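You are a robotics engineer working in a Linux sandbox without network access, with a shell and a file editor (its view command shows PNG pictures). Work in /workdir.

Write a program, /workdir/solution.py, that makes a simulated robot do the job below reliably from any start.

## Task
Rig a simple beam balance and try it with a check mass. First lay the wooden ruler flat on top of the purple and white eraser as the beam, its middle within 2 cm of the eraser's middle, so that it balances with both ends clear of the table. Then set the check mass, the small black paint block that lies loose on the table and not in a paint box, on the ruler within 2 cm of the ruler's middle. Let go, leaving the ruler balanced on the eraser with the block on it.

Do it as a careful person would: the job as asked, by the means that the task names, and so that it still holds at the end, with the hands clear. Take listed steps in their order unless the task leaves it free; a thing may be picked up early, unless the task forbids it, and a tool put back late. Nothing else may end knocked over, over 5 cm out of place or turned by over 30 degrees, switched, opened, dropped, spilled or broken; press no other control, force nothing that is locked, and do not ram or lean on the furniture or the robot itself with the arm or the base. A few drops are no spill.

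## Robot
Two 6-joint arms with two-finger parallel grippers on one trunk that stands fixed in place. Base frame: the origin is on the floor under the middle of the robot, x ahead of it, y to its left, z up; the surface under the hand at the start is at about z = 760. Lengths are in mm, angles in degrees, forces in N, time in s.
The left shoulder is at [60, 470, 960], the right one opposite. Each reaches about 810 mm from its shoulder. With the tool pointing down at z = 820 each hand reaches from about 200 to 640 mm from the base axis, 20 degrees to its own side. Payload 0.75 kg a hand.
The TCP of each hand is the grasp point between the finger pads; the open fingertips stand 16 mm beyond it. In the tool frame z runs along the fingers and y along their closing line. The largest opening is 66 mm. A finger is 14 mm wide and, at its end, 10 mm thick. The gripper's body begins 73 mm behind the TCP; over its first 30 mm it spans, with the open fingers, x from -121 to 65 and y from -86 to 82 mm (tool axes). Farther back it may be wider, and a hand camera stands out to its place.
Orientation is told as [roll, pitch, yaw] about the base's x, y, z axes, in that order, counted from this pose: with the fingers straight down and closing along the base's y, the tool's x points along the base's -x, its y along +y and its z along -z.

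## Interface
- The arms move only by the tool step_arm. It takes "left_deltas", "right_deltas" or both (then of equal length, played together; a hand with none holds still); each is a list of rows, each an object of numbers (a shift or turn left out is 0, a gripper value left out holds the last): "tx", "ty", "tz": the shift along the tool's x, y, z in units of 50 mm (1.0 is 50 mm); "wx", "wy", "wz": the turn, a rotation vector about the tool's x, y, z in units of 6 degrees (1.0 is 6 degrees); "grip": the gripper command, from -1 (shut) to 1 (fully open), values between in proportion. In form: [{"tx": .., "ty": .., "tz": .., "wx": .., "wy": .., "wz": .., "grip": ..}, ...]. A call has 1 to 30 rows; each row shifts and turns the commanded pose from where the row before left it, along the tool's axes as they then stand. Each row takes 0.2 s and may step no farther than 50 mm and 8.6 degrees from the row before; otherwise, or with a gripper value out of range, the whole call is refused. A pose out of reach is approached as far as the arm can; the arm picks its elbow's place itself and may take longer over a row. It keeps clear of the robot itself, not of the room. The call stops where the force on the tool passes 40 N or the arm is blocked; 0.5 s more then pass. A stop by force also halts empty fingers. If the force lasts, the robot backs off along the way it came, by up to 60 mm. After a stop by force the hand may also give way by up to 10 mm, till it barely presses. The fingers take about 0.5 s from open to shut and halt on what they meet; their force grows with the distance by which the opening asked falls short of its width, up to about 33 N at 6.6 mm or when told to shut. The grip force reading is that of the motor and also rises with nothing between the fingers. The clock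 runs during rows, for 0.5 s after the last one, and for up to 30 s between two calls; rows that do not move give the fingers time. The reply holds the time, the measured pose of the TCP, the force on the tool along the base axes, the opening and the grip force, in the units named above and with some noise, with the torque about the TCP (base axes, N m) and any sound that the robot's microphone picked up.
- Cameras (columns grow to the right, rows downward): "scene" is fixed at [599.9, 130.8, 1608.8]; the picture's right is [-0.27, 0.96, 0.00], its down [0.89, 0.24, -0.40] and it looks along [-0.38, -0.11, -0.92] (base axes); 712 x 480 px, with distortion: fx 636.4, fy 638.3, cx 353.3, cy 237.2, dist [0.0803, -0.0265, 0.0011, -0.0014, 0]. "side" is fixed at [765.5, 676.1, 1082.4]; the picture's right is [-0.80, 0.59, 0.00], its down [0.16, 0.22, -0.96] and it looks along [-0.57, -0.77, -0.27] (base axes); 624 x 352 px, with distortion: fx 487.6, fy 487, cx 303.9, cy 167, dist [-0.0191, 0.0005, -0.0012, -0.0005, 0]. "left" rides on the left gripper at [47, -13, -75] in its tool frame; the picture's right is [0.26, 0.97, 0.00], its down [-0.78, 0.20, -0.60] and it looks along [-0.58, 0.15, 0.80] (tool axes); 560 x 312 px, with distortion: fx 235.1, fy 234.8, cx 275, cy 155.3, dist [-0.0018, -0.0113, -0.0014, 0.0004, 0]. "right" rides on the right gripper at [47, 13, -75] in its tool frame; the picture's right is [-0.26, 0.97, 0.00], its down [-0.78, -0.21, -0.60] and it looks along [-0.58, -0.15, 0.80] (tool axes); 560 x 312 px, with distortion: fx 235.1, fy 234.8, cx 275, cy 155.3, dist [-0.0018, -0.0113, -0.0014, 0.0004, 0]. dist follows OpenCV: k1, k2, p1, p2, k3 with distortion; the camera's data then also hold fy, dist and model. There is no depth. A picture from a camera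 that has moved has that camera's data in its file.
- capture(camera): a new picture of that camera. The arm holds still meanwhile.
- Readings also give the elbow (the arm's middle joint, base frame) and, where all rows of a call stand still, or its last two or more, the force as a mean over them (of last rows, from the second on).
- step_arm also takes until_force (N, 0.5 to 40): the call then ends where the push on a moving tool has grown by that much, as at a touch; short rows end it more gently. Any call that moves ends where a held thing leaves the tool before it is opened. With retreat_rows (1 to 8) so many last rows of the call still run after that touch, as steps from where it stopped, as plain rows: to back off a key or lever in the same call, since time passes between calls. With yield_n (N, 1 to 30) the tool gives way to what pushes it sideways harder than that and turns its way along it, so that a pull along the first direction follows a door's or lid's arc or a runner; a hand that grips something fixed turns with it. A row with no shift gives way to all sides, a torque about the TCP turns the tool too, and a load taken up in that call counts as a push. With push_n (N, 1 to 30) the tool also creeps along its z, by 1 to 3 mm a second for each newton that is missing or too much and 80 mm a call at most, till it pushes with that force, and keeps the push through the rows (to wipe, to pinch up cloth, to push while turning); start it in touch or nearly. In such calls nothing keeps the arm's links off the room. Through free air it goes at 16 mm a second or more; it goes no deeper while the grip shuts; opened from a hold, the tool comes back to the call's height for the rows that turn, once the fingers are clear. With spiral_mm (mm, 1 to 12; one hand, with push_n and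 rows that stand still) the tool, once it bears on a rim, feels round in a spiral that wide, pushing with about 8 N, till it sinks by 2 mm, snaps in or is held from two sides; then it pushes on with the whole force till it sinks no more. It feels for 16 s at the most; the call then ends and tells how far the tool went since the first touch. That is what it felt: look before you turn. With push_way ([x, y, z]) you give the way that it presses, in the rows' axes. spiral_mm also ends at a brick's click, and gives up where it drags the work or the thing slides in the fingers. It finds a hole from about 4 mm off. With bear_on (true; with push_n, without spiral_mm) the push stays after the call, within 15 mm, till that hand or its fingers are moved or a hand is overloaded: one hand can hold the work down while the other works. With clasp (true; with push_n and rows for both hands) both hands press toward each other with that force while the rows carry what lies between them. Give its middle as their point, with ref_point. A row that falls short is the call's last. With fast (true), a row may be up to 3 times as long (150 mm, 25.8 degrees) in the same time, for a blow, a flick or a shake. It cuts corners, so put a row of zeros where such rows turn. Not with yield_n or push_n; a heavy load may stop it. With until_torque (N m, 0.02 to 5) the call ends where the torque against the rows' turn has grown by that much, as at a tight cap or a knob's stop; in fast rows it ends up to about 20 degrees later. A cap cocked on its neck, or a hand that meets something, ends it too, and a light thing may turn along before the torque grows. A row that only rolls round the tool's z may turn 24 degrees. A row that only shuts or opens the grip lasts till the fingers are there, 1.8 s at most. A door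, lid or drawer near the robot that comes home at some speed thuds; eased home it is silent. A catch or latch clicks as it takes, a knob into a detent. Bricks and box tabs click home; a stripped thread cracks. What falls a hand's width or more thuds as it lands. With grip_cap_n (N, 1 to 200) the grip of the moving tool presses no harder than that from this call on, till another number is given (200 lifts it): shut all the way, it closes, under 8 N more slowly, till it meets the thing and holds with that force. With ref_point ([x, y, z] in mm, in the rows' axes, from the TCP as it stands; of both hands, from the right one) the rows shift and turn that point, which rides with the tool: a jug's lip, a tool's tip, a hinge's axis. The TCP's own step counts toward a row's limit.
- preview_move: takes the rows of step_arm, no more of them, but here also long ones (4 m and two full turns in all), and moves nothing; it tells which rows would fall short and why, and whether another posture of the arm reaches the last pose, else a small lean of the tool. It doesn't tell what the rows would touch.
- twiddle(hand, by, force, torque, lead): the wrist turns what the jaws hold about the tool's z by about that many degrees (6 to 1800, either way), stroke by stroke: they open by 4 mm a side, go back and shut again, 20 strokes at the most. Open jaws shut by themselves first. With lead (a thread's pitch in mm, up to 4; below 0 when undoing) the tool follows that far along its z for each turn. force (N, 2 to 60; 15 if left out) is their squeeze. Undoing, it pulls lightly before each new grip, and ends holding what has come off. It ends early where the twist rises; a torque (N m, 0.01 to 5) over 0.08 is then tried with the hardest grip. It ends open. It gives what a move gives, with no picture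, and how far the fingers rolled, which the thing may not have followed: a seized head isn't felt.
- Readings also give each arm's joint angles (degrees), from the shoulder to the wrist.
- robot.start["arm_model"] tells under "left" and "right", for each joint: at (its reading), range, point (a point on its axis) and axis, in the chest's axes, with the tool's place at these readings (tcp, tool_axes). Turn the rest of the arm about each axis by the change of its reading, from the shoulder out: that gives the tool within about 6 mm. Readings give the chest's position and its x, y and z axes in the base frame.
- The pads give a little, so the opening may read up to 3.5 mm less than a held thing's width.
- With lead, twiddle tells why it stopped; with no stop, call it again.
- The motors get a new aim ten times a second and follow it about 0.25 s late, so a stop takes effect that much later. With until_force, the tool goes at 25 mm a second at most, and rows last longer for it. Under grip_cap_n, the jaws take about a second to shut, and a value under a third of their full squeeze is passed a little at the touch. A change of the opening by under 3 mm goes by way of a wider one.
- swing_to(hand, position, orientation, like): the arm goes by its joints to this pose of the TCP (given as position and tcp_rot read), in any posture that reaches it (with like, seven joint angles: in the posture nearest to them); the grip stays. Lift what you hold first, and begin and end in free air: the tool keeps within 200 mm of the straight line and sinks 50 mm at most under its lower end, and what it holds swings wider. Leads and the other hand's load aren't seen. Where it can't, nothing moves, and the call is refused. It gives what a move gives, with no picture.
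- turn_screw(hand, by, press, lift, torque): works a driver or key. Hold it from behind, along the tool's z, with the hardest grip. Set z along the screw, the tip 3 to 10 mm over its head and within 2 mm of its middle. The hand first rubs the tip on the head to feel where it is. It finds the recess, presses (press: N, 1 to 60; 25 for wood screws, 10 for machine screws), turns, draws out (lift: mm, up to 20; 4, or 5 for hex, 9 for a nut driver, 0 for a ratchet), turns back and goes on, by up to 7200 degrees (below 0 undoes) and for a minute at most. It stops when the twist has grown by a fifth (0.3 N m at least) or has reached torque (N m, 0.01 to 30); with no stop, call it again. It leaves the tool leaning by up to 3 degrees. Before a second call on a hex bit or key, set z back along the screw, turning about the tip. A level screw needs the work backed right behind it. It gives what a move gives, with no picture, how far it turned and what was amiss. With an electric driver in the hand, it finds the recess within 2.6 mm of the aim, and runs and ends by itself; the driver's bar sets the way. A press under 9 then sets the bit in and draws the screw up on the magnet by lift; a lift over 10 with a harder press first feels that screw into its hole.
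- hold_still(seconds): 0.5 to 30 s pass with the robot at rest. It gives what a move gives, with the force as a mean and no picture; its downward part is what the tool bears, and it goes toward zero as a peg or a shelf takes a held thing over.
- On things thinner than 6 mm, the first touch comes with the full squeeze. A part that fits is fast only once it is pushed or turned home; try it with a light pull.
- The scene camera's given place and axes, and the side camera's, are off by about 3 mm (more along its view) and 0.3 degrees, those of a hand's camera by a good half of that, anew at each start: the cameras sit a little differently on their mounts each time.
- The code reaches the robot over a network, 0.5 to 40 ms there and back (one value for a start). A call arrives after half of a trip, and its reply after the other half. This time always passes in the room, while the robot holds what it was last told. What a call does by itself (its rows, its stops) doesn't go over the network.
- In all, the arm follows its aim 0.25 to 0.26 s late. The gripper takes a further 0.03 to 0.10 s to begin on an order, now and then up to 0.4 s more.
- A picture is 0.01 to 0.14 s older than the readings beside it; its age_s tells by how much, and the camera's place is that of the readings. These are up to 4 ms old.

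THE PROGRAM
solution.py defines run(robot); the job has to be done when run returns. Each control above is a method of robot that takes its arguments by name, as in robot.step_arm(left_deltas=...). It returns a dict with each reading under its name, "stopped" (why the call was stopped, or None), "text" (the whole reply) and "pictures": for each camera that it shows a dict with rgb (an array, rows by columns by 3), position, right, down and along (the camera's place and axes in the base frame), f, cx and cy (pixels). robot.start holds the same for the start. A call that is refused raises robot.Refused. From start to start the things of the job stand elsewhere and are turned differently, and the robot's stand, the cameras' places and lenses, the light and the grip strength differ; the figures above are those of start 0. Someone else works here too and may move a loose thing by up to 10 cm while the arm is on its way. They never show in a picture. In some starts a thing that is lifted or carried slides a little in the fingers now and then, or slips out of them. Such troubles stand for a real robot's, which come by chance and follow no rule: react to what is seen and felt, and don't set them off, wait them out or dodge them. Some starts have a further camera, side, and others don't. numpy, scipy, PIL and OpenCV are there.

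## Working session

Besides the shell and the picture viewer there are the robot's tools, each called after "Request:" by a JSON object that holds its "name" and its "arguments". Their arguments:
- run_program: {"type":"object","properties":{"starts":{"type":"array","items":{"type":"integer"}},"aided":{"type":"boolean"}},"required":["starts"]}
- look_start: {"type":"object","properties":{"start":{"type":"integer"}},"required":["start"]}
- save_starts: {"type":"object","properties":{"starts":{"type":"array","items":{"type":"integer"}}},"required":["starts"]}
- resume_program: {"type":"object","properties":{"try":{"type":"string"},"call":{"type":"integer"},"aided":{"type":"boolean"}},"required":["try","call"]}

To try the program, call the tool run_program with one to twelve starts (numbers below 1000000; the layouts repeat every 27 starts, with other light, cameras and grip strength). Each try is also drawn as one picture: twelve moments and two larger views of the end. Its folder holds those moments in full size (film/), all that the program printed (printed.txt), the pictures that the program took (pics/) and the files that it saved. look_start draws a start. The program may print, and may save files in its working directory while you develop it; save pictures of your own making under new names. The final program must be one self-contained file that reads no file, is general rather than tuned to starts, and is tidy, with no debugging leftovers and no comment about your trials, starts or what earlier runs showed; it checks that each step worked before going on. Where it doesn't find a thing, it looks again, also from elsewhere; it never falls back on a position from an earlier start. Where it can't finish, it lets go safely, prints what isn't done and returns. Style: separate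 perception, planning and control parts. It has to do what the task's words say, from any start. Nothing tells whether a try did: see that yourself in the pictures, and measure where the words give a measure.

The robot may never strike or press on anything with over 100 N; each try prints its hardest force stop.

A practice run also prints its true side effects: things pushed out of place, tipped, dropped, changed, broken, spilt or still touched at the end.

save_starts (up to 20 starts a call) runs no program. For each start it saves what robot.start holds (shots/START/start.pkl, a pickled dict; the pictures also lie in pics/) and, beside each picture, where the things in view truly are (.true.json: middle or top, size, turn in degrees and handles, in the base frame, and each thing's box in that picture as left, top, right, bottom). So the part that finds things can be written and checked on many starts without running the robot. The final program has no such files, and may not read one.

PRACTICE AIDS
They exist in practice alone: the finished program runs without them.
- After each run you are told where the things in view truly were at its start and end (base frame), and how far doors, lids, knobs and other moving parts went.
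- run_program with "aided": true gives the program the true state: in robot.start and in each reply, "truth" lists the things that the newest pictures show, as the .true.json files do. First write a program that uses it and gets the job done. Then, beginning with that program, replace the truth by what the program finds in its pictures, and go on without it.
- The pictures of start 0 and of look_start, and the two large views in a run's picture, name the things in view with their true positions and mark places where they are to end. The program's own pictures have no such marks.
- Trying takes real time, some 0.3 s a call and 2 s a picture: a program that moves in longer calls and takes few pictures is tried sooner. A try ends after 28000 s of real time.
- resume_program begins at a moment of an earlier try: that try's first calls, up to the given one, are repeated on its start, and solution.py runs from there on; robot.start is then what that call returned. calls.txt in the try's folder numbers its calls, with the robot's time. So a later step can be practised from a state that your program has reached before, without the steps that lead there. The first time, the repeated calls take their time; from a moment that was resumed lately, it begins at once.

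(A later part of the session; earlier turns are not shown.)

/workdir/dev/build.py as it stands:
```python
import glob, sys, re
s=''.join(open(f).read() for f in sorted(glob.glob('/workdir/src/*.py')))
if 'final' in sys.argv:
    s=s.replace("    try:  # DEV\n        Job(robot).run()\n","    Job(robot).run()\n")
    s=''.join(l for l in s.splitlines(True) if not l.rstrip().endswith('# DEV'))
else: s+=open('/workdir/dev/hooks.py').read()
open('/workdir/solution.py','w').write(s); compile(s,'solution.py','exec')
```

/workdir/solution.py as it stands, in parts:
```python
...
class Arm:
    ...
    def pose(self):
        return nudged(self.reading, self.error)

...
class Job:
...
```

```bash
cd /workdir && python3 dev/build.py && cat >> solution.py <<'EOF'


# stress test: the scene camera's finder is blind to block and eraser while they lie on the table; first block placing is 22 mm off
_find = find_thing
_count = {'off': 0}
def find_thing(view, kind):
    thing = _find(view, kind)
    if view.pose[2, 3] > 1400 and kind == 'eraser':
        return None
    if view.pose[2, 3] > 1400 and kind == 'block' and not _count['off']:
        return None
    return thing
_put = Job.put
def put(self, transfer):
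    if transfer.support == 'ruler' and not _count['off']:
        _count['off'] = 1
        transfer.target.pose[:3, 3] += 19 * self.things['ruler'].pose[:3, 0]
    return _put(self, transfer)
Job.put = put
EOF
```

```text
(no output)
```

Request:
{"name": "run_program", "arguments": {"starts": [8,11,14], "aided": true}}

```text
start 8: the program ran to its end; ended at 514 s after 345 calls; force stops 3, the hardest at 40 N; side effects: none; picture: runs/010_start8/film.png
truly, at the start (base frame, mm): ruler middle [369.0, 129.0, 761.0], turned -80.0 degrees; eraser middle [468.0, 63.0, 766.0], turned 104.0 degrees; lamp black paint pan middle [506.0, -49.0, 765.0], turned 59.0 degrees; wide wash brush middle [650.0, 330.0, 765.0], turned 78.0 degrees
truly, at the end (base frame, mm): ruler middle [466.0, 53.0, 773.0], turned -116.0 degrees; eraser middle [463.0, 64.0, 766.0], turned 105.0 degrees; lamp black paint pan middle [467.0, 61.0, 779.0], turned 45.0 degrees; pencil middle [650.0, 530.0, 764.0], turned -78.0 degrees
truly, parts that move: dryer heat switch slides from 0 (shut) to 16 (open) mm: 16 at the start, 16 to 16 on the way, 16 at the end; dryer speed switch slides from 0 (shut) to 16 (open) mm: -0 at the start, -0 to -0 on the way, -0 at the end; cool shot button slides from 0 (shut) to 4 (open) mm: -0 at the start, -0 to -0 on the way, -0 at the end; dryer filter lid turns from 0 (shut) to 110 (open) degrees: -0 at the start, -0 to -0 on the way, -0 at the end
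Looking again: the ruler is not where it was seen.
Planning anew: the right hand cannot get where it should.
Planning anew: the ruler is no longer where it was.
Looking again: the right hand was stopped: stopped in row 2 (right hand): the force on the tool passed its limit at 40 N (the readings are from after 
While backing off: the right hand was stopped: stopped in row 2 (right hand): the force on the tool passed its limit at 40 N (the readings are from af
While backing off: the right hand was stopped: stopped in row 2 (right hand): the force on the tool passed its limit at 40 N (the readings are from af
Done: the ruler is balanced 1 mm off the eraser's middle, with the block 8 mm off its own.

start 11: the program ran to its end; ended at 452 s after 278 calls; force stops 1, the hardest at 40 N; side effects: none; picture: runs/010_start11/film.png
truly, at the start (base frame, mm): ruler middle [321.0, -18.0, 761.0], turned -87.0 degrees; eraser middle [385.0, 122.0, 766.0], turned 46.0 degrees; lamp black paint pan middle [453.0, -50.0, 765.0], turned 168.0 degrees; dryer heat switch middle [652.0, -145.0, 801.0], slid to 16.0 (shut 0.0, open 16.0); wide wash brush middle [600.0, 330.0, 765.0], turned 78.0 degrees; dryer speed switch middle [672.0, -149.0, 805.0], slid to -0.0 (shut 0.0, open 16.0); cool shot button middle [705.0, -139.0, 791.0], slid to -0.0 (shut 0.0, open 4.0); dryer filter lid middle [725.0, -236.0, 807.0], turned to -0.0 degrees (shut 0.0, open 110.0); hair dryer middle [706.0, -105.0, 806.0], turned -114.0 degrees; white painting panel middle [725.0, 335.0, 765.0], turned -86.0 degrees; pencil middle [600.0, 530.0, 764.0], turned -78.0 degrees; flat brush middle [790.0, -119.0, 764.0], turned 3.0 degrees; pen middle [650.0, 520.0, 765.0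], turned -85.0 degrees
truly, at the end (base frame, mm): ruler middle [379.0, 124.0, 773.0], turned 26.0 degrees; eraser middle [385.0, 121.0, 766.0], turned 46.0 degrees; lamp black paint pan middle [381.0, 121.0, 779.0], turned 119.0 degrees; wide wash brush middle [600.0, 330.0, 765.0], turned 78.0 degrees; dryer cord middle [642.0, -521.0, 766.0]
truly, parts that move: dryer heat switch slides from 0 (shut) to 16 (open) mm: 16 at the start, 16 to 16 on the way, 16 at the end; dryer speed switch slides from 0 (shut) to 16 (open) mm: -0 at the start, -0 to -0 on the way, -0 at the end; cool shot button slides from 0 (shut) to 4 (open) mm: -0 at the start, -0 to -0 on the way, -0 at the end; dryer filter lid turns from 0 (shut) to 110 (open) degrees: -0 at the start, -0 to -0 on the way, -0 at the end
Looking again: the left hand was stopped: stopped in row 1 (left hand): the force on the tool passed its limit at 40 N (the readings are from after th
Done: the ruler is balanced 6 mm off the eraser's middle, with the block 5 mm off its own.

start 14: the program ran to its end; ended at 550 s after 319 calls; force stops 0; side effects: none; picture: runs/010_start14/film.png
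truly, at the start (base frame, mm): ruler middle [363.0, 183.0, 761.0], turned 71.0 degrees; eraser middle [496.0, 67.0, 766.0], turned -52.0 degrees; lamp black paint pan middle [399.0, -167.0, 765.0], turned 9.0 degrees; wide wash brush middle [650.0, 330.0, 765.0], turned 78.0 degrees; pencil middle [650.0, 530.0, 764.0], turned -78.0 degrees; white painting panel middle [775.0, 335.0, 765.0], turned -86.0 degrees; pen middle [700.0, 520.0, 765.0], turned -85.0 degrees; dryer heat switch middle [702.0, -145.0, 801.0], slid to 16.0 (shut 0.0, open 16.0)
truly, at the end (base frame, mm): ruler middle [495.0, 68.0, 773.0], turned -43.0 degrees; eraser middle [496.0, 67.0, 766.0], turned -52.0 degrees; lamp black paint pan middle [493.0, 68.0, 779.0], turned 48.0 degrees
truly, parts that move: dryer heat switch slides from 0 (shut) to 16 (open) mm: 16 at the start, 16 to 16 on the way, 16 at the end; dryer speed switch slides from 0 (shut) to 16 (open) mm: -0 at the start, -0 to -0 on the way, -0 at the end; cool shot button slides from 0 (shut) to 4 (open) mm: -0 at the start, -0 to -0 on the way, -0 at the end; dryer filter lid turns from 0 (shut) to 110 (open) degrees: -0 at the start, -0 to -0 on the way, -0 at the end
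Done: the ruler is balanced 2 mm off the eraser's middle, with the block 1 mm off its own.
```

```bash
cd /workdir && grep -v '^   \. ' runs/010_start8/dev.txt | cut -c1-150 | grep -v TRUE | head -150
```

```text
  SCENE 0
   FIND ruler [359.2 132.9 761.5] hd 99.7 tilt 0.0 0.96 1.0
   FIND eraser [459.8  67.2 766.0] hd 102.1 tilt 0.0 0.95 0.88
   FIND block [495.8 -45.7 765.0] hd 150.0 tilt 0.0 0.92 0.96
  LOOK 1 left True 0.86 0.02 2.0 err [-3.1  5.5  0.6  0.8 -0.5  0.7] at [291.4 128.4 885.5]
  LOOK 2 left True 0.86 0.02 0.0 err [-2.9  5.7  0.7  0.8 -0.5  0.7] at [291.6 128.6 885.6]
  LOOK 3 left True 0.86 0.02 0.0 err [-2.9  5.7  0.6  0.8 -0.5  0.7] at [291.6 128.6 885.6]
   INSPECT ruler [359.6 132.9 761.4] hd 99.8 tilt 0.2 0.97
   INSPECT ruler [359.6 132.9 761.3] hd 99.8 tilt 0.2 0.97
   INSPECT ruler [359.5 132.9 761.4] hd 99.7 tilt 0.2 0.98
  LOOK 4 left True 1.0 0.02 2.0 err [-4.1  5.4 -0.8  1.2  0.1  0.7] at [399.3 157.5 947.1]
   FIND eraser [460.4  65.5 766.0] hd 105.5 tilt 0.0 0.9 0.54
PLAN ruler left turn/offset/lean 0.0 -10.0 -4.0 -> eraser [460.4  65.5 773.5] 75
  LOOK 5 left True 0.63 0.05 2.0 err [-7.5  7.9 -1.6  0.9  0.0  0.6] at [358.3 142.3 847.8]
  SCENE 6
   CONFIRM ruler [359.1 132.8 761.5] hd 99.7 tilt 0.0 0.96
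  LOOK 7 left True 0.51 0.19 0.0 err [-7.6  7.8 -1.4  0.8  0.1  0.4] at [357.5 141.5 776.1]
  SCENE 8
   CONFIRM ruler [366.4 130.7 761.5] hd 99.1 tilt 0.0 0.44
Looking again: the ruler is not where it was seen.
  SCENE 9
   FIND ruler [378.8  52.7 761.5] hd 99.1 tilt 0.0 1.0 1.0
   FIND eraser [459.4  67.3 766.0] hd 103.3 tilt 0.0 1.0 0.88
   FIND block [496.0 -45.5 765.0] hd 149.3 tilt 0.0 0.9 0.96
  LOOK 10 left True 0.89 0.02 2.0 err [-3.3  5.3 -0.1  0.8 -0.6  0.8] at [319.5  40.3 886.0]
  LOOK 11 left True 0.89 0.02 0.0 err [-3.3  5.5  0.0  0.8 -0.5  0.8] at [319.6  40.5 886.1]
  LOOK 12 left True 0.89 0.02 0.0 err [-3.2  5.5  0.1  0.9 -0.5  0.8] at [319.6  40.5 886.1]
   INSPECT ruler [379.2  52.8 761.1] hd 99.2 tilt 0.1 1.0
   INSPECT ruler [379.2  52.8 761.0] hd 99.2 tilt 0.1 1.0
   INSPECT ruler [379.2  52.8 761.0] hd 99.2 tilt 0.1 1.0
  LOOK 13 right True 0.97 0.02 2.0 err [-12.9  11.2   0.2   2.2  -1.8   0.9] at [ 385.7 -147.7  949.5]
   FIND eraser [458.3  67.0 766.0] hd 102.7 tilt 0.0 0.91 0.83
PLAN ruler left turn/offset/lean 0.0 -10.0 0.0 -> eraser [458.3  67.0 773.5] 78
  LOOK 14 left True 0.6 0.04 2.0 err [-6.8  8.0 -1.5  1.0 -0.2  0.7] at [376.4  64.4 831.1]
  SCENE 15
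   CONFIRM ruler [379.0  52.6 761.5] hd 99.1 tilt 0.0 1.0
  LOOK 16 left True 0.56 0.12 0.0 err [-7.0  8.3 -1.8  1.0 -0.2  0.6] at [376.1  62.2 774.4]
  SCENE 17
   CONFIRM ruler [379.0  52.6 761.5] hd 99.1 tilt 0.0 1.0
  LOOK 18 left True 0.57 0.13 0.0 err [-6.9  8.5 -1.4  0.9 -0.2  0.6] at [378.2  63.0 760.0]
  SCENE 19
   CONFIRM ruler [379.0  52.7 761.5] hd 99.1 tilt 0.0 1.0
   HOLD [ 8.7  0.0 -1.8] [179.9   0.0 179.5]
  LOOK 20 left True 0.77 0.06 2.0 err [-6.9  7.7 -1.7  1.0 -0.0  0.7] at [463.0  69.4 822.2]
  SCENE 21
   HELD ruler [459.6  60.5 824.4] hd 78.2 tilt 3.0 0.99
   HOLD [ 9.5  1.3 -2.0] [179.8  -0.6 179.4]
  LOOK 22 left True 0.87 0.08 0.0 err [-6.4  8.1 -1.4  1.0 -0.1  0.7] at [461.6  77.5 784.6]
  SCENE 23
   HELD ruler [457.7  68.3 786.0] hd 77.4 tilt 0.3 1.0
   HOLD [ 9.9  1.8 -1.5] [179.8  -0.5 179.6]
   released [-1.0  0.2 -0.8]
  SCENE 24
   FIND ruler [453.4  68.0 773.5] hd 78.3 tilt 0.0 0.99 0.79
   FIND block [495.8 -45.4 765.0] hd 149.1 tilt 0.0 0.88 0.96
  LOOK 25 left True 0.99 0.02 2.0 err [-4.2  4.4 -0.1  0.9 -0.2  0.7] at [396.1  79.8 886.3]
  LOOK 26 left True 0.99 0.02 0.0 err [-4.2  4.4 -0.1  0.9 -0.2  0.7] at [396.1  79.7 886.3]
  LOOK 27 left True 0.99 0.02 0.0 err [-3.9  4.4 -0.4  0.9 -0.2  0.7] at [396.3  79.8 886.0]
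   INSPECT ruler [453.7  68.0 772.5] hd 78.4 tilt 0.2 0.99
   INSPECT ruler [453.7  68.0 772.5] hd 78.4 tilt 0.2 0.99
   INSPECT ruler [453.7  68.0 772.5] hd 78.4 tilt 0.2 0.99
   INSPECT eraser [454.6  68.0 766.0] hd 104.4 tilt 0.0 0.94
  LOOK 28 left True 0.88 0.02 2.0 err [-3.5  5.4 -0.9  1.2 -0.2  0.7] at [288.9 120.2 949.4]
  LOOK 29 right True 0.96 0.02 2.0 err [-14.6  12.6  -0.3   2.6  -1.3   0.8] at [ 287.0 -117.0  949.8]
   FIND block [496.3 -45.5 765.0] hd 152.7 tilt 0.0 1.0 0.79
  LOOK 30 left True 0.99 0.02 2.0 err [-3.9  4.5 -0.5  0.9 -0.2  0.7] at [387.7  81.5 884.5]
  LOOK 31 left True 0.99 0.02 0.0 err [-3.9  4.5 -0.3  0.9 -0.2  0.7] at [387.7  81.6 884.7]
  LOOK 32 left True 0.99 0.02 0.0 err [-3.9  4.5 -0.2  0.9 -0.2  0.7] at [387.8  81.6 884.8]
   INSPECT ruler [453.8  68.0 772.5] hd 78.4 tilt 0.2 0.99
   INSPECT ruler [453.7  68.0 772.5] hd 78.4 tilt 0.2 0.99
   INSPECT ruler [453.7  68.0 772.6] hd 78.4 tilt 0.2 0.99
   INSPECT eraser [455.1  68.2 766.0] hd 105.1 tilt 0.0 1.0
PLAN block right turn/offset/lean 270.0 0.0 25.0 -> ruler [453.4  67.9 780.0] 138
  LOOK 33 right True 1.0 0.02 2.0 err [-12.1   8.4   3.2   1.9  -2.4   0.2] at [500.6 -46.0 838.1]
   CONFIRM block [496.1 -45.0 765.0] hd 148.9 tilt 0.0 0.8
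  LOOK 34 right True 0.96 0.06 0.0 err [-11.8   8.1   3.0   1.8  -2.5   0.2] at [496.6 -45.8 784.3]
   CONFIRM block [496.7 -44.9 765.0] hd 149.3 tilt 0.0 0.7
  LOOK 35 right True 0.88 0.14 0.0 err [-11.6   7.4   3.2   1.8  -2.7   0.1] at [497.5 -44.8 765.5]
   CONFIRM block [495.6 -44.4 765.0] hd 149.0 tilt 0.0 0.39
   HOLD [2.1 0.0 0.1] [-154.5   -0.1   90.8]
  LOOK 36 right True 0.93 0.02 2.0 err [-7.7 22.4 38.1  6.3 -4.6  0.9] at [468.3 102.1 852.2]
  SCENE 37
   BEAM ruler [452.9  67.8 773.5] hd 78.1 tilt 0.0 1.0
Planning anew: the right hand cannot get where it should.
PLAN block right turn/offset/lean 270.0 0.0 25.0 -> ruler [453.4  67.9 780.0] 138
  LOOK 38 right False 0.05 0.66 2.0 err [-7.7 22.4 38.1  6.3 -4.6  0.9] at [453.5  77.6 816.3]
  SCENE 39
   BEAM ruler [452.0  68.1 773.5] hd 78.6 tilt 0.0 0.3
Planning anew: the ruler is no longer where it was.
PLAN block right turn/offset/lean 270.0 0.0 25.0 -> table [496.3 -45.5 765.0] 153
  LOOK 40 right False 0.2 0.52 2.0 err [-7.7 22.4 38.1  6.3 -4.6  0.9] at [495.9 -41.8 804.7]
  LOOK 41 right True 0.85 0.05 2.0 err [-11.9   8.7   2.6   1.9  -2.4   0.4] at [490.1 -57.6 801.4]
  SCENE 42
  LOOK 43 right True 0.77 0.12 0.0 err [-11.6   7.6   3.1   1.7  -2.6   0.1] at [497.0 -46.4 778.0]
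  SCENE 44
   released [-0.6 -0.5  2.6]
  SCENE 45
   FIND ruler [503.7 -58.5 761.5] hd 82.9 tilt 0.0 1.0 0.95
   FIND eraser [455.0  68.1 766.0] hd 104.8 tilt 0.0 1.0 0.88
   FIND block [503.9 -51.8 765.0] hd 153.7 tilt 0.0 1.0 0.96
  LOOK 46 right True 0.96 0.02 2.0 err [-16.0  12.2  -0.1   2.2  -1.3   1.5] at [435.4 -47.1 883.6]
  LOOK 47 right True 0.97 0.02 0.0 err [-16.0  12.2  -0.1   2.2  -1.3   1.5] at [435.4 -47.1 883.7]
  LOOK 48 right True 0.97 0.02 0.0 err [-16.0  12.1  -0.1   2.2  -1.3   1.5] at [435.4 -47.2 883.6]
   INSPECT ruler [504.4 -58.6 760.8] hd 82.9 tilt 0.1 1.0
   INSPECT ruler [504.4 -58.6 760.9] hd 82.9 tilt 0.1 1.0
   INSPECT ruler [504.4 -58.6 760.8] hd 82.9 tilt 0.1 0.99
   INSPECT block [504.1 -51.9 765.2] hd 154.3 tilt 3.3 1.0
  LOOK 49 left True 0.89 0.02 2.0 err [-7.2  2.0 -1.2  0.9  0.0  0.6] at [396.6 317.1 949.3]
   FIND eraser [456.2  58.2 766.0] hd 104.6 tilt 0.0 0.77 0.81
PLAN ruler right turn/offset/lean 0.0 40.0 12.0 -> eraser [456.2  58.2 773.5] 65
  LOOK 50 right True 0.94 0.02 2.0 err [-11.6   9.7   0.7   2.0  -2.4   0.5] at [506.0 -96.4 836.4]
  SCENE 51
   CONFIRM ruler [503.5 -58.4 761.5] hd 83.0 tilt 0.0 1.0
  LOOK 52 right True 0.91 0.06 0.0 err [-10.8   9.1   0.7   1.9  -2.4   0.4] at [500.4 -98.2 775.8]
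  SCENE 53
   CONFIRM ruler [503.6 -58.4 761.5] hd 83.0 tilt 0.0 1.0
  LOOK 54 right True 0.86 0.11 0.0 err [-11.1   8.6   0.6   1.9  -2.4   0.4] at [498.1 -98.2 761.8]
  SCENE 55
   CONFIRM ruler [503.6 -58.5 761.5] hd 83.1 tilt 0.0 0.99
   HOLD [-40.0   0.0   8.8] [-180.0  -12.1  179.9]
  LOOK 56 right True 0.89 0.03 2.0 err [-14.6  10.2   1.2   2.4  -1.8   0.7] at [442.6  26.2 828.5]
  SCENE 57
   HELD ruler [460.0  63.7 829.5] hd 65.0 tilt 3.4 0.93
   HOLD [-40.3   0.2   9.4] [-179.6  -11.1  179.7]
  LOOK 58 right True 0.95 0.05 0.0 err [-14.4  10.5   1.0   2.4  -1.8   0.8] at [438.7  20.9 788.2]
  SCENE 59
   HELD ruler [455.9  57.8 786.3] hd 64.6 tilt 0.7 0.98
   HOLD [-39.5   0.4   9.6] [-179.4  -11.8  179.8]
   released [ 0.1 -1.0 -0.9]
Looking again: the right hand was stopped: stopped in row 2 (right hand): the force on the tool passed its limit at 40 N (the readings are from after 
While backing off: the right hand was stopped: stopped in row 2 (right hand): the force on the tool passed its limit at 40 N (the readings are from af
While backing off: the right hand was stopped: stopped in row 2 (right hand): the force on the tool passed its limit at 40 N (the readings are from af
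  SCENE 60
   FIND ruler [456.2  57.2 773.5] hd 64.6 tilt 0.0 1.0 0.83
   FIND block [462.9  65.3 765.0] hd 134.8 tilt 0.0 0.96 0.93
  LOOK 61 left True 0.94 0.02 2.0 err [-4.5  3.9 -0.4  0.9 -0.1  0.6] at [405.0  88.5 885.9]
  LOOK 62 left True 0.95 0.02 0.0 err [-4.3  4.1 -0.3  0.9 -0.1  0.6] at [405.2  88.7 885.9]
  LOOK 63 left True 0.95 0.02 0.0 err [-4.4  4.1 -0.3  0.9 -0.1  0.6] at [405.1  88.7 886.0]
   INSPECT ruler [456.5  57.2 772.5] hd 64.6 tilt 0.1 0.99
   INSPECT ruler [456.5  57.2 772.5] hd 64.6 tilt 0.1 0.99
   INSPECT ruler [456.5  57.2 772.5] hd 64.6 tilt 0.1 1.0
   INSPECT eraser [457.0  58.4 766.0] hd 103.6 tilt 0.0 0.15
   INSPECT block [458.6  64.3 777.4] hd 135.3 tilt 0.6 0.96
Done: the ruler is balanced 1 mm off the eraser's middle, with the block 8 mm off its own.
```

```bash
cd /workdir && n=$(grep -n 'passed its limit' runs/010_start11/dev.txt | head -1 | cut -d: -f1); sed -n "$((n-60)),$((n+30))p" runs/010_start11/dev.txt | cut -c1-170
```

```text
sed: invalid option -- '1'
Usage: sed [OPTION]... {script-only-if-no-other-script} [input-file]...

  -n, --quiet, --silent
                 suppress automatic printing of pattern space
      --debug
                 annotate program execution
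  -e script, --expression=script
                 add the script to the commands to be executed
  -f script-file, --file=script-file
                 add the contents of script-file to the commands to be executed
  --follow-symlinks
                 follow symlinks when processing in place
  -i[SUFFIX], --in-place[=SUFFIX]
                 edit files in place (makes backup if SUFFIX supplied)
  -l N, --line-length=N
                 specify the desired line-wrap length for the 'l' command
  --posix
                 disable all GNU extensions.
  -E, -r, --regexp-extended
                 use extended regular expressions in the script
                 (for portability use POSIX -E).
  -s, --separate
                 consider files as separate rather than as a single,
                 continuous long stream.
      --sandbox
                 operate in sandbox mode (disable e/r/w commands).
  -u, --unbuffered
                 load minimal amounts of data from the input files and flush
                 the output buffers more often
  -z, --null-data
                 separate lines by NUL characters
      --help     display this help and exit
      --version  output version information and exit

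If no -e, --expression, -f, or --file option is given, then the first
non-option argument is taken as the sed script to interpret.  All
remaining arguments are names of input files; if no input files are
specified, then the standard input is read.

GNU sed home page: <https://www.gnu.org/software/sed/>.
General help using GNU software: <https://www.gnu.org/gethelp/>.
```

View /workdir/runs/010_start8/film.png

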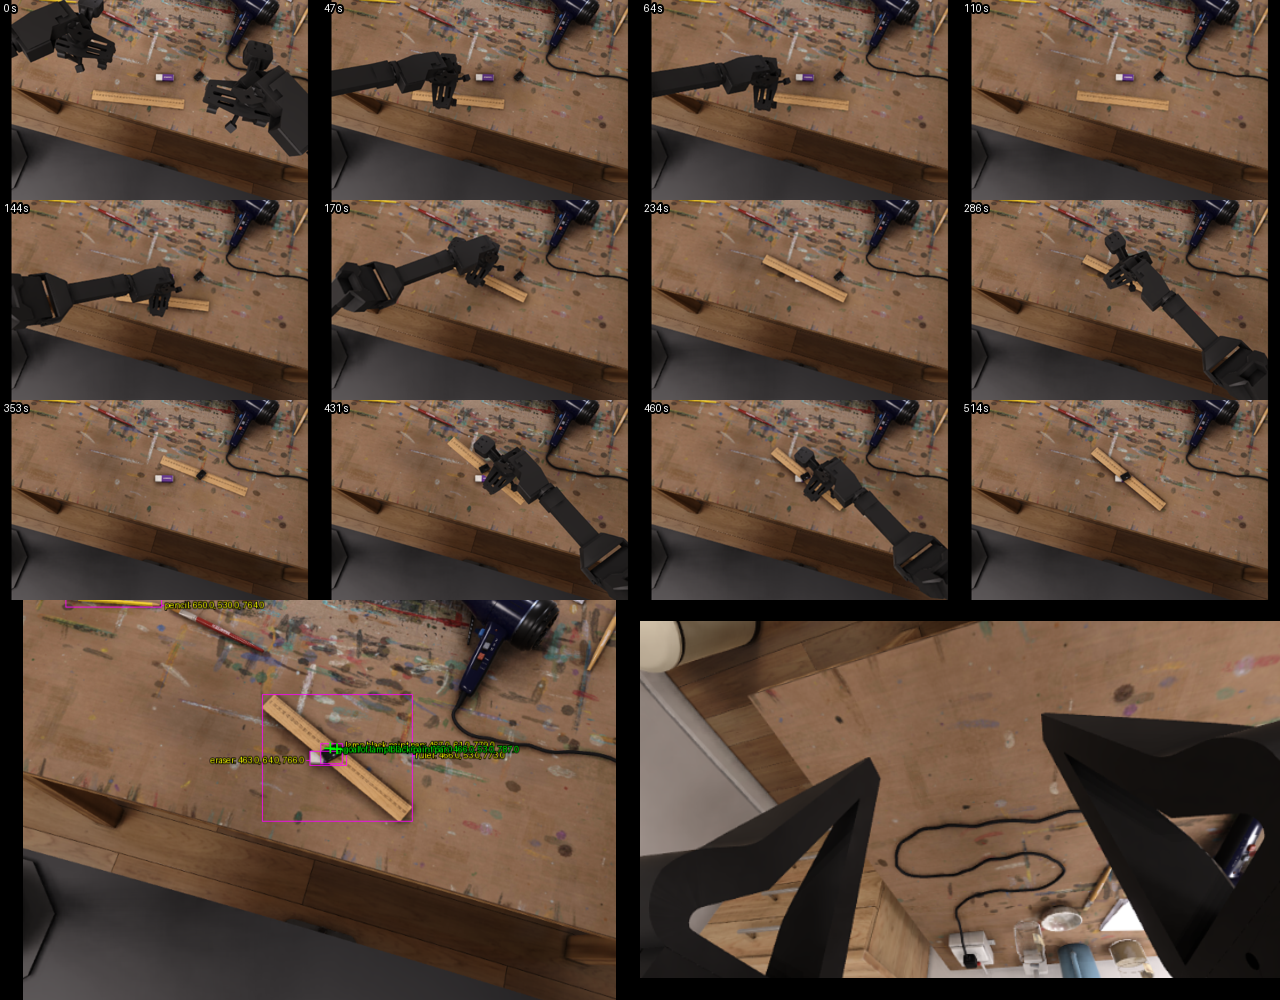

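```bash
cd /workdir && n=$(grep -n 'LOOK 35' runs/010_start8/dev.txt | head -1 | cut -d: -f1); sed -n "$((n)),$((n+95))p" runs/010_start8/dev.txt | cut -c1-210
```

```text
  LOOK 35 right True 0.88 0.14 0.0 err [-11.6   7.4   3.2   1.8  -2.7   0.1] at [497.5 -44.8 765.5]
   CONFIRM block [495.6 -44.4 765.0] hd 149.0 tilt 0.0 0.39
   . r 275.5 n 6 [498.4 -43.9 766.0] [ -0.3 -25.5  59.8] F [0.0, -0.6, 0.1] T [0.17, -0.23, -0.04] gap 30.4 26.1  
      TRUE block [508.0, -49.0, 765.0] 60.0 0
   HOLD [2.1 0.0 0.1] [-154.5   -0.1   90.8]
   . r 276.5 n 2 [497.7 -44.0 766.4] [ -0.2 -25.2  59.8] F [-3.3, -4.0, -0.3] T [-0.13, 0.31, 0.05] gap 30.4 25.8  
      TRUE block [507.0, -49.0, 766.0] 60.0 0
   . r 277.4 n 2 [497.4 -43.4 766.8] [ -0.0 -25.4  59.7] F [4.6, 4.5, -1.5] T [-0.13, 0.02, 0.07] gap 30.4 25.8  
      TRUE block [507.0, -48.0, 766.0] 60.0 0
   . r 278.4 n 2 [497.8 -44.3 767.0] [ -0.4 -25.2  60.0] F [11.6, 10.5, -5.0] T [0.07, 0.05, -0.03] gap 30.4 26.0  
      TRUE block [507.0, -49.0, 766.0] 60.0 0
   . r 279.3 n 2 [498.5 -44.1 768.8] [ -0.3 -25.3  59.6] F [12.3, 8.9, -8.8] T [0.21, -0.17, -0.04] gap 30.4 26.0  
      TRUE block [508.0, -49.0, 768.0] 59.0 0
   . r 280.2 n 2 [498.8 -41.8 775.2] [ -0.0 -26.1  59.7] F [20.0, 17.4, -9.0] T [0.01, -0.21, -0.01] gap 30.4 26.0  
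      TRUE block [508.0, -47.0, 774.0] 59.0 1
   . r 281.6 n 4 [495.5 -45.7 800.8] [  0.1 -25.0  60.0] F [5.2, 5.0, -8.6] T [0.31, -0.27, -0.12] gap 30.4 26.0  
      TRUE block [504.0, -50.0, 800.0] 60.0 0
   . r 284.5 n 12 [464.3  87.1 817.3] [ -1.1 -26.8  49.3] F [9.5, 11.1, -1.6] T [-0.24, 0.33, 0.05] gap 30.4 25.5  
      TRUE block [478.0, 98.0, 851.0] 50.0 6
  LOOK 36 right True 0.93 0.02 2.0 err [-7.7 22.4 38.1  6.3 -4.6  0.9] at [468.3 102.1 852.2]
      TRUE block [478.0, 97.0, 850.0] 50.0 6
  SCENE 37
      TRUE block [467.0, 82.0, 814.0] 50.0 1
   BEAM ruler [452.9  67.8 773.5] hd 78.1 tilt 0.0 1.0
   . r 287.2 n 5 [461.3  92.9 835.2] [  0.1 -28.5  49.2] F [-18.0, -24.1, 2.6] T [0.39, -0.11, 0.02] gap 30.4 25.7  ['right hand out of reach, approached as far as the arm can: row 3 (row 3: joint 2 at its end 
      TRUE block [460.0, 73.0, 799.0] 49.0 2
   . r 288.1 n 4 [459.4  90.1 822.2] [ -0.0 -27.7  49.4] F [-1.3, -3.0, 4.8] T [-0.38, 0.23, 0.03] gap 30.4 26.1  ['right hand out of reach, approached as far as the arm can: row 2 (row 2: joint 2 at its end (1
      TRUE block [459.0, 72.0, 785.0] 49.0 2
   . r 288.9 n 3 [459.3  89.1 816.8] [ -0.2 -27.5  49.5] F [-4.7, -7.3, 4.5] T [0.08, 0.07, 0.04] gap 30.4 26.0  ['right hand out of reach, approached as far as the arm can: row 1 (row 1: joint 2 at its end (1 
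      TRUE block [459.0, 71.0, 780.0] 49.0 3
   . r 289.6 n 3 [459.5  89.4 816.6] [ -0.2 -27.7  49.4] F [7.3, 8.6, 7.5] T [-0.19, 0.32, 0.01] gap 30.4 26.1  ['right hand out of reach, approached as far as the arm can: row 1 (row 1: joint 2 at its end (1 i
      TRUE block [460.0, 72.0, 780.0] 49.0 2
   . r 290.5 n 3 [459.7  89.8 816.3] [  0.0 -27.9  49.1] F [-9.6, -13.8, 12.2] T [0.6, -0.36, 0.06] gap 30.4 25.8  ['right hand out of reach, approached as far as the arm can: row 2 (row 2: joint 2 at its end (
   . r 291.3 n 3 [459.5  89.6 816.3] [  0.0 -27.9  48.9] F [-1.8, -2.9, 9.6] T [0.62, -0.19, 0.08] gap 30.4 25.4  ['right hand out of reach, approached as far as the arm can: row 1 (row 1: joint 2 at its end (1
Planning anew: the right hand cannot get where it should.
PLAN block right turn/offset/lean 270.0 0.0 25.0 -> ruler [453.4  67.9 780.0] 138
   . r 292.8 n 2 [459.2  88.9 816.0] [  0.1 -27.8  48.7] F [16.1, 21.8, 8.0] T [-0.08, 0.25, -0.02] gap 30.4 26.1  
      TRUE block [459.0, 72.0, 780.0] 49.0 2
   . r 293.9 n 3 [453.5  77.6 816.3] [  0.1 -26.9  49.6] F [20.1, 30.0, 10.2] T [-0.06, 0.06, -0.05] gap 30.4 25.8  
      TRUE ruler [461.0, 57.0, 773.0] -101.0 0
      TRUE block [455.0, 61.0, 780.0] 49.0 3
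  LOOK 38 right False 0.05 0.66 2.0 err [-7.7 22.4 38.1  6.3 -4.6  0.9] at [453.5  77.6 816.3]
      TRUE block [455.0, 61.0, 780.0] 50.0 3
  SCENE 39
      TRUE block [455.0, 60.0, 780.0] 50.0 3
   BEAM ruler [452.0  68.1 773.5] hd 78.6 tilt 0.0 0.3
Planning anew: the ruler is no longer where it was.
PLAN block right turn/offset/lean 270.0 0.0 25.0 -> table [496.3 -45.5 765.0] 153
   . r 297.8 n 2 [453.4  77.2 816.2] [  0.1 -26.9  49.7] F [19.1, 28.0, 5.2] T [0.39, 0.04, -0.01] gap 30.4 25.7  
      TRUE block [454.0, 60.0, 780.0] 50.0 3
   . r 300.6 n 11 [495.9 -41.8 804.7] [ -0.5 -24.8  63.9] F [18.4, 18.6, 4.7] T [-0.11, -0.06, 0.11] gap 30.4 25.5  
      TRUE ruler [508.0, -54.0, 761.0] -97.0 0
      TRUE block [501.0, -61.0, 768.0] 63.0 3
  LOOK 40 right False 0.2 0.52 2.0 err [-7.7 22.4 38.1  6.3 -4.6  0.9] at [495.9 -41.8 804.7]
   . r 303.0 n 2 [495.9 -43.2 804.7] [ -0.3 -24.9  63.9] F [18.8, 17.9, -0.2] T [-0.08, -0.02, 0.07] gap 30.4 26.0  
      TRUE block [501.0, -63.0, 768.0] 63.0 3
   . r 303.9 n 2 [495.8 -44.8 804.8] [ -0.2 -24.5  63.8] F [1.4, 2.4, -0.8] T [0.39, -0.49, -0.01] gap 30.4 25.7  
      TRUE ruler [507.0, -55.0, 761.0] -97.0 0
      TRUE block [501.0, -64.0, 768.0] 63.0 3
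   . r 304.9 n 2 [495.9 -46.4 804.7] [ -0.3 -24.1  63.5] F [-0.3, 1.5, -3.0] T [0.31, -0.28, -0.05] gap 30.4 26.4  
      TRUE ruler [508.0, -57.0, 761.0] -97.0 0
      TRUE block [501.0, -66.0, 768.0] 63.0 4
   . r 305.8 n 2 [495.3 -45.3 805.5] [ -0.4 -24.0  63.5] F [-9.5, -8.2, -4.2] T [0.25, -0.23, -0.03] gap 30.4 25.9  
      TRUE ruler [507.0, -57.0, 761.0] -97.0 0
      TRUE block [500.0, -65.0, 769.0] 63.0 4
   . r 306.9 n 2 [493.4 -41.5 806.8] [ -0.2 -24.5  64.1] F [-1.1, -0.1, -4.9] T [-0.22, 0.23, 0.02] gap 30.4 25.8  
      TRUE block [499.0, -61.0, 770.0] 63.0 3
   . r 307.8 n 2 [494.6 -40.8 807.5] [ -0.3 -24.8  63.9] F [4.0, 4.5, -7.3] T [-0.11, 0.29, 0.06] gap 30.4 25.8  
      TRUE block [500.0, -60.0, 771.0] 63.0 3
   . r 308.8 n 2 [495.1 -41.0 808.0] [ -0.3 -24.8  63.8] F [3.8, 3.6, -10.4] T [0.28, -0.28, -0.07] gap 30.4 25.3  
      TRUE block [500.0, -61.0, 772.0] 63.0 3
   . r 309.7 n 2 [496.6 -41.8 812.6] [ -0.9 -24.8  64.2] F [6.8, 6.5, -8.9] T [0.29, -0.29, -0.06] gap 30.4 25.8  
      TRUE block [502.0, -61.0, 776.0] 63.0 3
   . r 311.0 n 4 [494.3 -43.8 836.9] [ -0.3 -24.2  63.8] F [-2.1, -1.9, -10.1] T [0.3, -0.24, -0.06] gap 30.4 26.2  
      TRUE block [499.0, -63.0, 801.0] 63.0 4
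  LOOK 41 right True 0.85 0.05 2.0 err [-11.9   8.7   2.6   1.9  -2.4   0.4] at [490.1 -57.6 801.4]
  SCENE 42
      TRUE block [500.0, -63.0, 802.0] 63.0 3
   . r 313.8 n 4 [501.0 -40.2 803.7] [ -1.0 -26.4  63.9] F [19.6, 15.8, -3.8] T [-0.34, 0.27, 0.18] gap 30.4 25.9  
      TRUE block [511.0, -46.0, 804.0] 63.0 4
   . r 314.9 n 3 [499.8 -41.7 797.7] [ -0.8 -26.8  63.7] F [10.8, 9.4, 1.8] T [-0.32, 0.29, 0.09] gap 30.4 25.9  
      TRUE block [509.0, -48.0, 798.0] 63.0 4
   . r 316.0 n 3 [497.5 -43.2 788.6] [ -0.3 -26.0  63.6] F [-14.4, -10.9, 4.1] T [0.12, -0.03, -0.09] gap 30.4 25.8  
      TRUE block [507.0, -50.0, 788.0] 63.0 3
   . r 317.0 n 2 [496.6 -45.3 777.5] [ -0.2 -25.2  63.2] F [-13.0, -10.2, 5.0] T [-0.32, 0.26, 0.08] gap 30.4 25.8  
      TRUE block [506.0, -52.0, 777.0] 63.0 2
  LOOK 43 right True 0.77 0.12 0.0 err [-11.6   7.6   3.1   1.7  -2.6   0.1] at [497.0 -46.4 778.0]
  SCENE 44
   . r 318.2 n 2 [496.7 -43.9 775.0] [ -0.1 -25.4  63.5] F [-19.3, -16.1, 3.7] T [-0.02, -0.12, 0.03] gap 30.4 26.1  
      TRUE block [506.0, -49.0, 774.0] 63.0 3
   . r 319.1 n 2 [498.4 -43.2 775.2] [ -0.5 -25.8  63.7] F [-4.1, -2.6, 5.1] T [-0.2, 0.33, 0.08] gap 30.4 25.5  
      TRUE block [508.0, -49.0, 774.0] 63.0 3
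   . r 320.0 n 2 [497.9 -42.7 774.2] [ -0.3 -25.8  63.7] F [-8.5, -6.8, 3.6] T [0.06, -0.3, -0.05] gap 30.4 26.4  
      TRUE block [508.0, -48.0, 773.0] 63.0 3
   . r 321.0 n 2 [498.7 -44.3 773.3] [ -0.5 -25.6  63.4] F [-4.0, -1.8, 4.9] T [0.04, 0.08, -0.01] gap 30.4 25.9  
      TRUE block [508.0, -50.0, 772.0] 63.0 3
```

```bash
cd /workdir && n=$(grep -n 'passed its limit' runs/010_start11/dev.txt | head -1 | cut -d: -f1); echo $n; sed -n "1,$((n+20))p" runs/010_start11/dev.txt | cut -c1-190
```

```text
59
   . l 3.6 n 15 [302.1 509.1 998.0] [-0.6  0.4 -0.1] F [12.5, -0.5, 2.7] T [0.2, -0.24, 0.0] gap 65.7 0.1  
      TRUE ruler [321.0, -18.0, 761.0] -87.0 0
      TRUE eraser [385.0, 122.0, 766.0] 46.0 0
      TRUE block [453.0, -50.0, 765.0] 168.0 0
   . l 4.5 n 2 [ 299.3  510.0 1000.0] [-0.5 -0.2 -0.1] F [10.9, 0.2, 3.4] T [0.03, 0.07, 0.05] gap 65.7 0.1  
   . r 8.9 n 19 [ 300.8 -510.4  995.5] [1.1 0.4 0.0] F [11.5, -1.1, -0.8] T [-0.15, -0.32, -0.01] gap 66.1 0.0  
   . r 9.8 n 2 [ 298.9 -509.4  998.7] [0.6 0.2 0.0] F [8.0, -2.6, -3.7] T [0.05, -0.35, 0.0] gap 66.1 0.0  
  SCENE 0
   FIND ruler [317.6 -20.7 761.5] hd 93.1 tilt 0.0 1.0 1.0
   FIND eraser [382.0 119.0 766.0] hd 44.4 tilt 0.0 0.92 0.86
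   FIND block [449.6 -51.5 765.0] hd 79.1 tilt 0.0 1.0 0.87
   . l 23.2 n 25 [256.0 -18.9 882.9] [  1.4 -17.4   2.8] F [-4.3, 19.1, -2.1] T [-0.31, 0.07, -0.09] gap 65.7 0.0  
   . l 24.1 n 2 [253.7 -22.8 883.0] [  0.4 -17.6   3.2] F [-2.5, 11.1, -0.5] T [0.38, -0.05, 0.04] gap 65.7 0.1  
  LOOK 1 left True 0.95 0.02 2.0 err [-13.1  -3.3   2.5  -1.4   3.0  -0.8] at [240.6 -26.1 885.6]
  LOOK 2 left True 0.95 0.02 0.0 err [-13.2  -3.4   2.6  -1.4   3.0  -0.8] at [240.6 -26.2 885.7]
  LOOK 3 left True 0.95 0.02 0.0 err [-13.4  -3.6   2.4  -1.4   3.0  -0.8] at [240.4 -26.4 885.4]
   INSPECT ruler [318.1 -20.7 761.4] hd 93.2 tilt 0.1 1.0
   INSPECT ruler [318.0 -20.7 761.5] hd 93.2 tilt 0.1 1.0
   INSPECT ruler [318.0 -20.7 761.5] hd 93.2 tilt 0.1 1.0
   . l 32.1 n 12 [395.4 157.8 931.8] [ 0.6  1.8 -0.1] F [-2.4, 1.2, -8.3] T [-0.14, -0.32, -0.02] gap 65.7 0.0  
   . l 33.1 n 2 [399.8 159.9 949.1] [0.0 0.3 0.0] F [-2.4, 1.1, -9.1] T [-0.28, -0.17, 0.04] gap 65.7 0.1  
  LOOK 4 left True 0.94 0.02 2.0 err [-11.9  -3.9   4.6  -3.5   1.5  -1.0] at [401.3 159.6 951.3]
   . l 41.3 n 17 [ 303.4  510.7 1002.7] [-2.0 -1.2  0.2] F [11.7, 0.4, 0.5] T [0.16, -0.32, 0.02] gap 65.7 0.2  
   . l 42.2 n 2 [ 300.2  510.4 1000.7] [-0.4 -0.3 -0.2] F [12.5, 2.5, 3.9] T [-0.06, -0.34, -0.03] gap 65.7 0.0  
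   . r 46.2 n 17 [ 399.3 -163.2  951.2] [-1.0 -0.9 -0.1] F [-15.0, -15.2, -4.5] T [0.33, -0.19, 0.02] gap 66.1 0.0  
   . r 47.1 n 2 [ 399.0 -159.1  950.6] [-0.4 -0.2  0.3] F [-13.4, -12.0, -3.2] T [0.02, -0.22, 0.01] gap 66.1 0.1  
  LOOK 5 right True 0.97 0.02 2.0 err [ 3.2 -1.0 -2.5 -3.6 -2.8  2.2] at [ 402.2 -160.1  948.1]
   . r 55.5 n 17 [ 304.2 -508.3  993.9] [ 0.8  0.8 -0.1] F [13.7, -2.1, 2.7] T [-0.18, -0.35, -0.06] gap 66.1 0.0  
   . r 56.4 n 2 [ 299.5 -509.8 1000.2] [ 0.3  0.2 -0.1] F [12.4, -2.3, 1.6] T [-0.01, -0.4, -0.06] gap 66.1 0.0  
   . l 60.5 n 18 [288.7 123.8 947.0] [ 0.8 -0.4  0.1] F [-9.1, 15.0, -5.1] T [-0.23, -0.25, -0.1] gap 65.7 0.0  
   . l 61.5 n 2 [289.3 119.6 949.4] [ 0.4 -0.1  0.3] F [-9.9, 15.8, -5.0] T [-0.2, -0.27, -0.01] gap 65.7 0.0  
  LOOK 6 left True 0.94 0.02 2.0 err [-13.3  -5.5   4.7  -3.1   2.3  -0.8] at [288.0 118.0 949.5]
   FIND eraser [382.1 119.9 766.0] hd 46.5 tilt 0.0 1.0 0.8
PLAN ruler left turn/offset/lean 0.0 0.0 0.0 -> eraser [382.1 119.9 773.5] 51
   . l 76.5 n 21 [318.9 -21.2 891.0] [ 0.5 -0.1 92.9] F [-14.9, 30.5, -4.9] T [-0.34, -0.06, -0.04] gap 65.7 0.1  
   . l 77.8 n 4 [320.5 -24.6 834.3] [-0.4  0.6 93.0] F [4.4, -5.6, 5.6] T [0.21, 0.25, -0.02] gap 65.7 0.0  
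  LOOK 7 left True 0.82 0.06 2.0 err [-7.9 -6.5  5.4 -2.8  2.5 -0.8] at [325.8 -25.6 835.0]
  SCENE 8
   CONFIRM ruler [317.7 -20.8 761.5] hd 93.2 tilt 0.0 1.0
   . l 81.5 n 3 [325.1 -25.1 832.5] [-0.1  0.2 93.3] F [3.3, -4.3, 3.8] T [0.21, 0.04, -0.03] gap 58.0 0.1  
   . l 82.8 n 4 [317.9 -21.5 806.4] [-0.3  0.2 92.9] F [3.0, -6.9, 5.8] T [0.23, 0.24, 0.01] gap 58.0 0.1  
   . l 83.8 n 2 [316.6 -21.4 796.1] [ 0.0  0.2 93.0] F [2.6, -5.9, 5.2] T [0.34, 0.05, -0.03] gap 58.0 0.0  
   . l 84.9 n 3 [315.2 -18.2 770.7] [ 0.5 -0.8 93.3] F [-6.1, 9.9, 4.5] T [0.3, 0.15, 0.01] gap 58.0 0.0  
   . l 85.8 n 2 [317.7 -21.1 769.8] [-0.2  0.0 93.1] F [-2.6, 5.7, 3.1] T [0.27, 0.23, 0.03] gap 58.0 0.1  
  LOOK 9 left True 0.71 0.23 0.0 err [-8.0 -6.9  5.2 -2.7  2.3 -0.3] at [317.7 -21.5 769.6]
  SCENE 10
   CONFIRM ruler [317.8 -20.9 761.5] hd 93.1 tilt 0.0 1.0
   . l 87.2 n 2 [318.0 -22.5 768.7] [-0.1  0.4 93.2] F [4.9, -9.0, 2.8] T [0.32, 0.03, 0.04] gap 58.0 0.1  
   . l 88.1 n 2 [317.0 -19.0 765.4] [ 0.2 -0.5 93.1] F [-12.7, 21.1, 2.7] T [-0.29, -0.15, 0.03] gap 58.0 0.0  
   . l 89.0 n 2 [318.7 -22.5 765.4] [-0.2  0.5 93.1] F [1.5, -2.4, 4.8] T [0.24, 0.24, 0.0] gap 58.0 0.0  
   . l 89.9 n 2 [317.7 -20.1 763.0] [ 0.1 -0.2 93.1] F [-7.7, 14.5, 4.7] T [-0.25, -0.13, -0.04] gap 58.0 0.1  
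   . l 90.9 n 2 [318.2 -20.8 762.8] [ 0.1  0.1 92.8] F [6.2, -13.6, 11.3] T [0.36, 0.48, -0.12] gap 58.5 1.0  
   . l 91.8 n 2 [318.2 -20.8 762.9] [ 0.1  0.1 92.8] F [4.1, -6.2, 11.9] T [0.32, 0.77, -0.2] gap 58.5 1.6  
   . l 92.7 n 2 [318.3 -20.8 762.9] [ 0.1  0.1 92.8] F [3.7, -3.8, 14.5] T [0.42, 0.9, -0.24] gap 58.3 1.9  
   . l 93.6 n 2 [318.2 -20.8 762.8] [ 0.1  0.1 92.8] F [3.6, -3.6, 5.6] T [-0.08, 0.25, -0.26] gap 58.3 1.7  
  LOOK 11 left True 0.67 0.25 0.0 err [-7.6 -6.9  5.1 -2.8  2.2 -0.3] at [318.6 -20.7 762.8]
  SCENE 12
   CONFIRM ruler [317.8 -20.8 761.5] hd 93.2 tilt 0.0 1.0
   . l 95.0 n 6 [318.2 -20.1 763.0] [ 0.1  0.0 93.3] F [-4.1, 9.0, -0.1] T [-0.13, 0.06, -0.01] gap 49.6 0.0 stopped in row 1 (left hand): the force on the tool passed its limit at 40 N (the
Looking again: the left hand was stopped: stopped in row 1 (left hand): the force on the tool passed its limit at 40 N (the readings are from after the stop); the commanded pose is now the m
   . l 95.9 n 2 [318.1 -20.0 762.8] [-0.0  0.2 93.2] F [12.5, -21.9, -1.0] T [0.31, 0.35, 0.02] gap 49.6 0.0  
   . l 97.3 n 4 [318.6 -18.9 763.4] [-0.1  0.2 93.3] F [-2.1, 5.2, -3.0] T [-0.28, -0.12, 0.0] gap 57.1 0.1  
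   . l 98.8 n 4 [318.9 -19.7 763.3] [-0.2  0.4 93.2] F [8.1, -15.1, -3.0] T [0.28, 0.1, -0.03] gap 64.7 0.1  
   . l 99.7 n 2 [318.9 -19.7 763.4] [-0.2  0.4 93.2] F [4.5, -8.0, -3.7] T [-0.02, -0.01, -0.03] gap 64.7 0.1  
   . l 100.6 n 2 [318.3 -18.9 763.6] [-0.1  0.2 93.2] F [8.2, -15.3, -5.4] T [-0.16, -0.13, 0.02] gap 64.7 0.0  
   . l 101.6 n 2 [317.3 -16.8 763.9] [ 0.2 -0.4 93.3] F [1.7, -1.7, -6.9] T [-0.27, -0.18, -0.01] gap 64.7 0.1  
   . l 102.5 n 2 [318.9 -20.0 767.2] [-0.2  0.5 93.2] F [7.2, -14.3, -6.3] T [0.28, 0.19, 0.03] gap 64.7 0.1  
   . l 103.5 n 2 [319.3 -20.6 773.2] [-0.3  0.7 93.3] F [2.4, -4.1, -7.1] T [-0.27, -0.18, -0.01] gap 64.7 0.0  
   . l 105.2 n 6 [317.6 -17.0 808.4] [ 0.1 -0.4 93.0] F [-2.3, 3.6, -8.0] T [-0.24, -0.24, -0.04] gap 64.7 0.1  
   . l 106.4 n 3 [317.7 -17.5 809.1] [ 0.1 -0.3 93.0] F [1.9, -3.3, -7.4] T [-0.12, 0.07, -0.02] gap 64.7 0.1  
   . l 107.9 n 5 [317.5 -16.6 889.9] [-0.1 -0.3 93.3] F [-0.1, 2.8, -8.8] T [-0.28, -0.14, 0.03] gap 64.7 0.1  
   . l 113.5 n 25 [299.1 508.0 993.6] [-3.4  0.1 -0.0] F [-4.1, -2.4, -8.0] T [0.18, -0.26, 0.03] gap 64.7 0.2  
   . l 114.4 n 2 [300.2 511.3 998.7] [-0.6  0.3 -0.1] F [0.6, 1.8, -10.1] T [-0.07, -0.3, -0.03] gap 64.7 0.1  
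  SCENE 13
   FIND ruler [317.7 -20.8 761.5] hd 93.1 tilt 0.0 1.0 1.0
   FIND eraser [382.1 119.0 766.0] hd 44.4 tilt 0.0 0.92 0.85
   FIND block [449.6 -51.6 765.0] hd 79.4 tilt 0.0 1.0 0.86
   . l 124.7 n 25 [259.1 -18.0 884.0] [  1.8 -18.5   2.6] F [-5.3, 22.6, -0.6] T [-0.31, 0.07, -0.09] gap 64.7 0.1  
   . l 125.6 n 2 [253.4 -23.8 884.7] [  0.4 -17.1   3.2] F [-4.3, 17.3, 0.6] T [0.31, -0.06, 0.04] gap 64.7 0.0  
```

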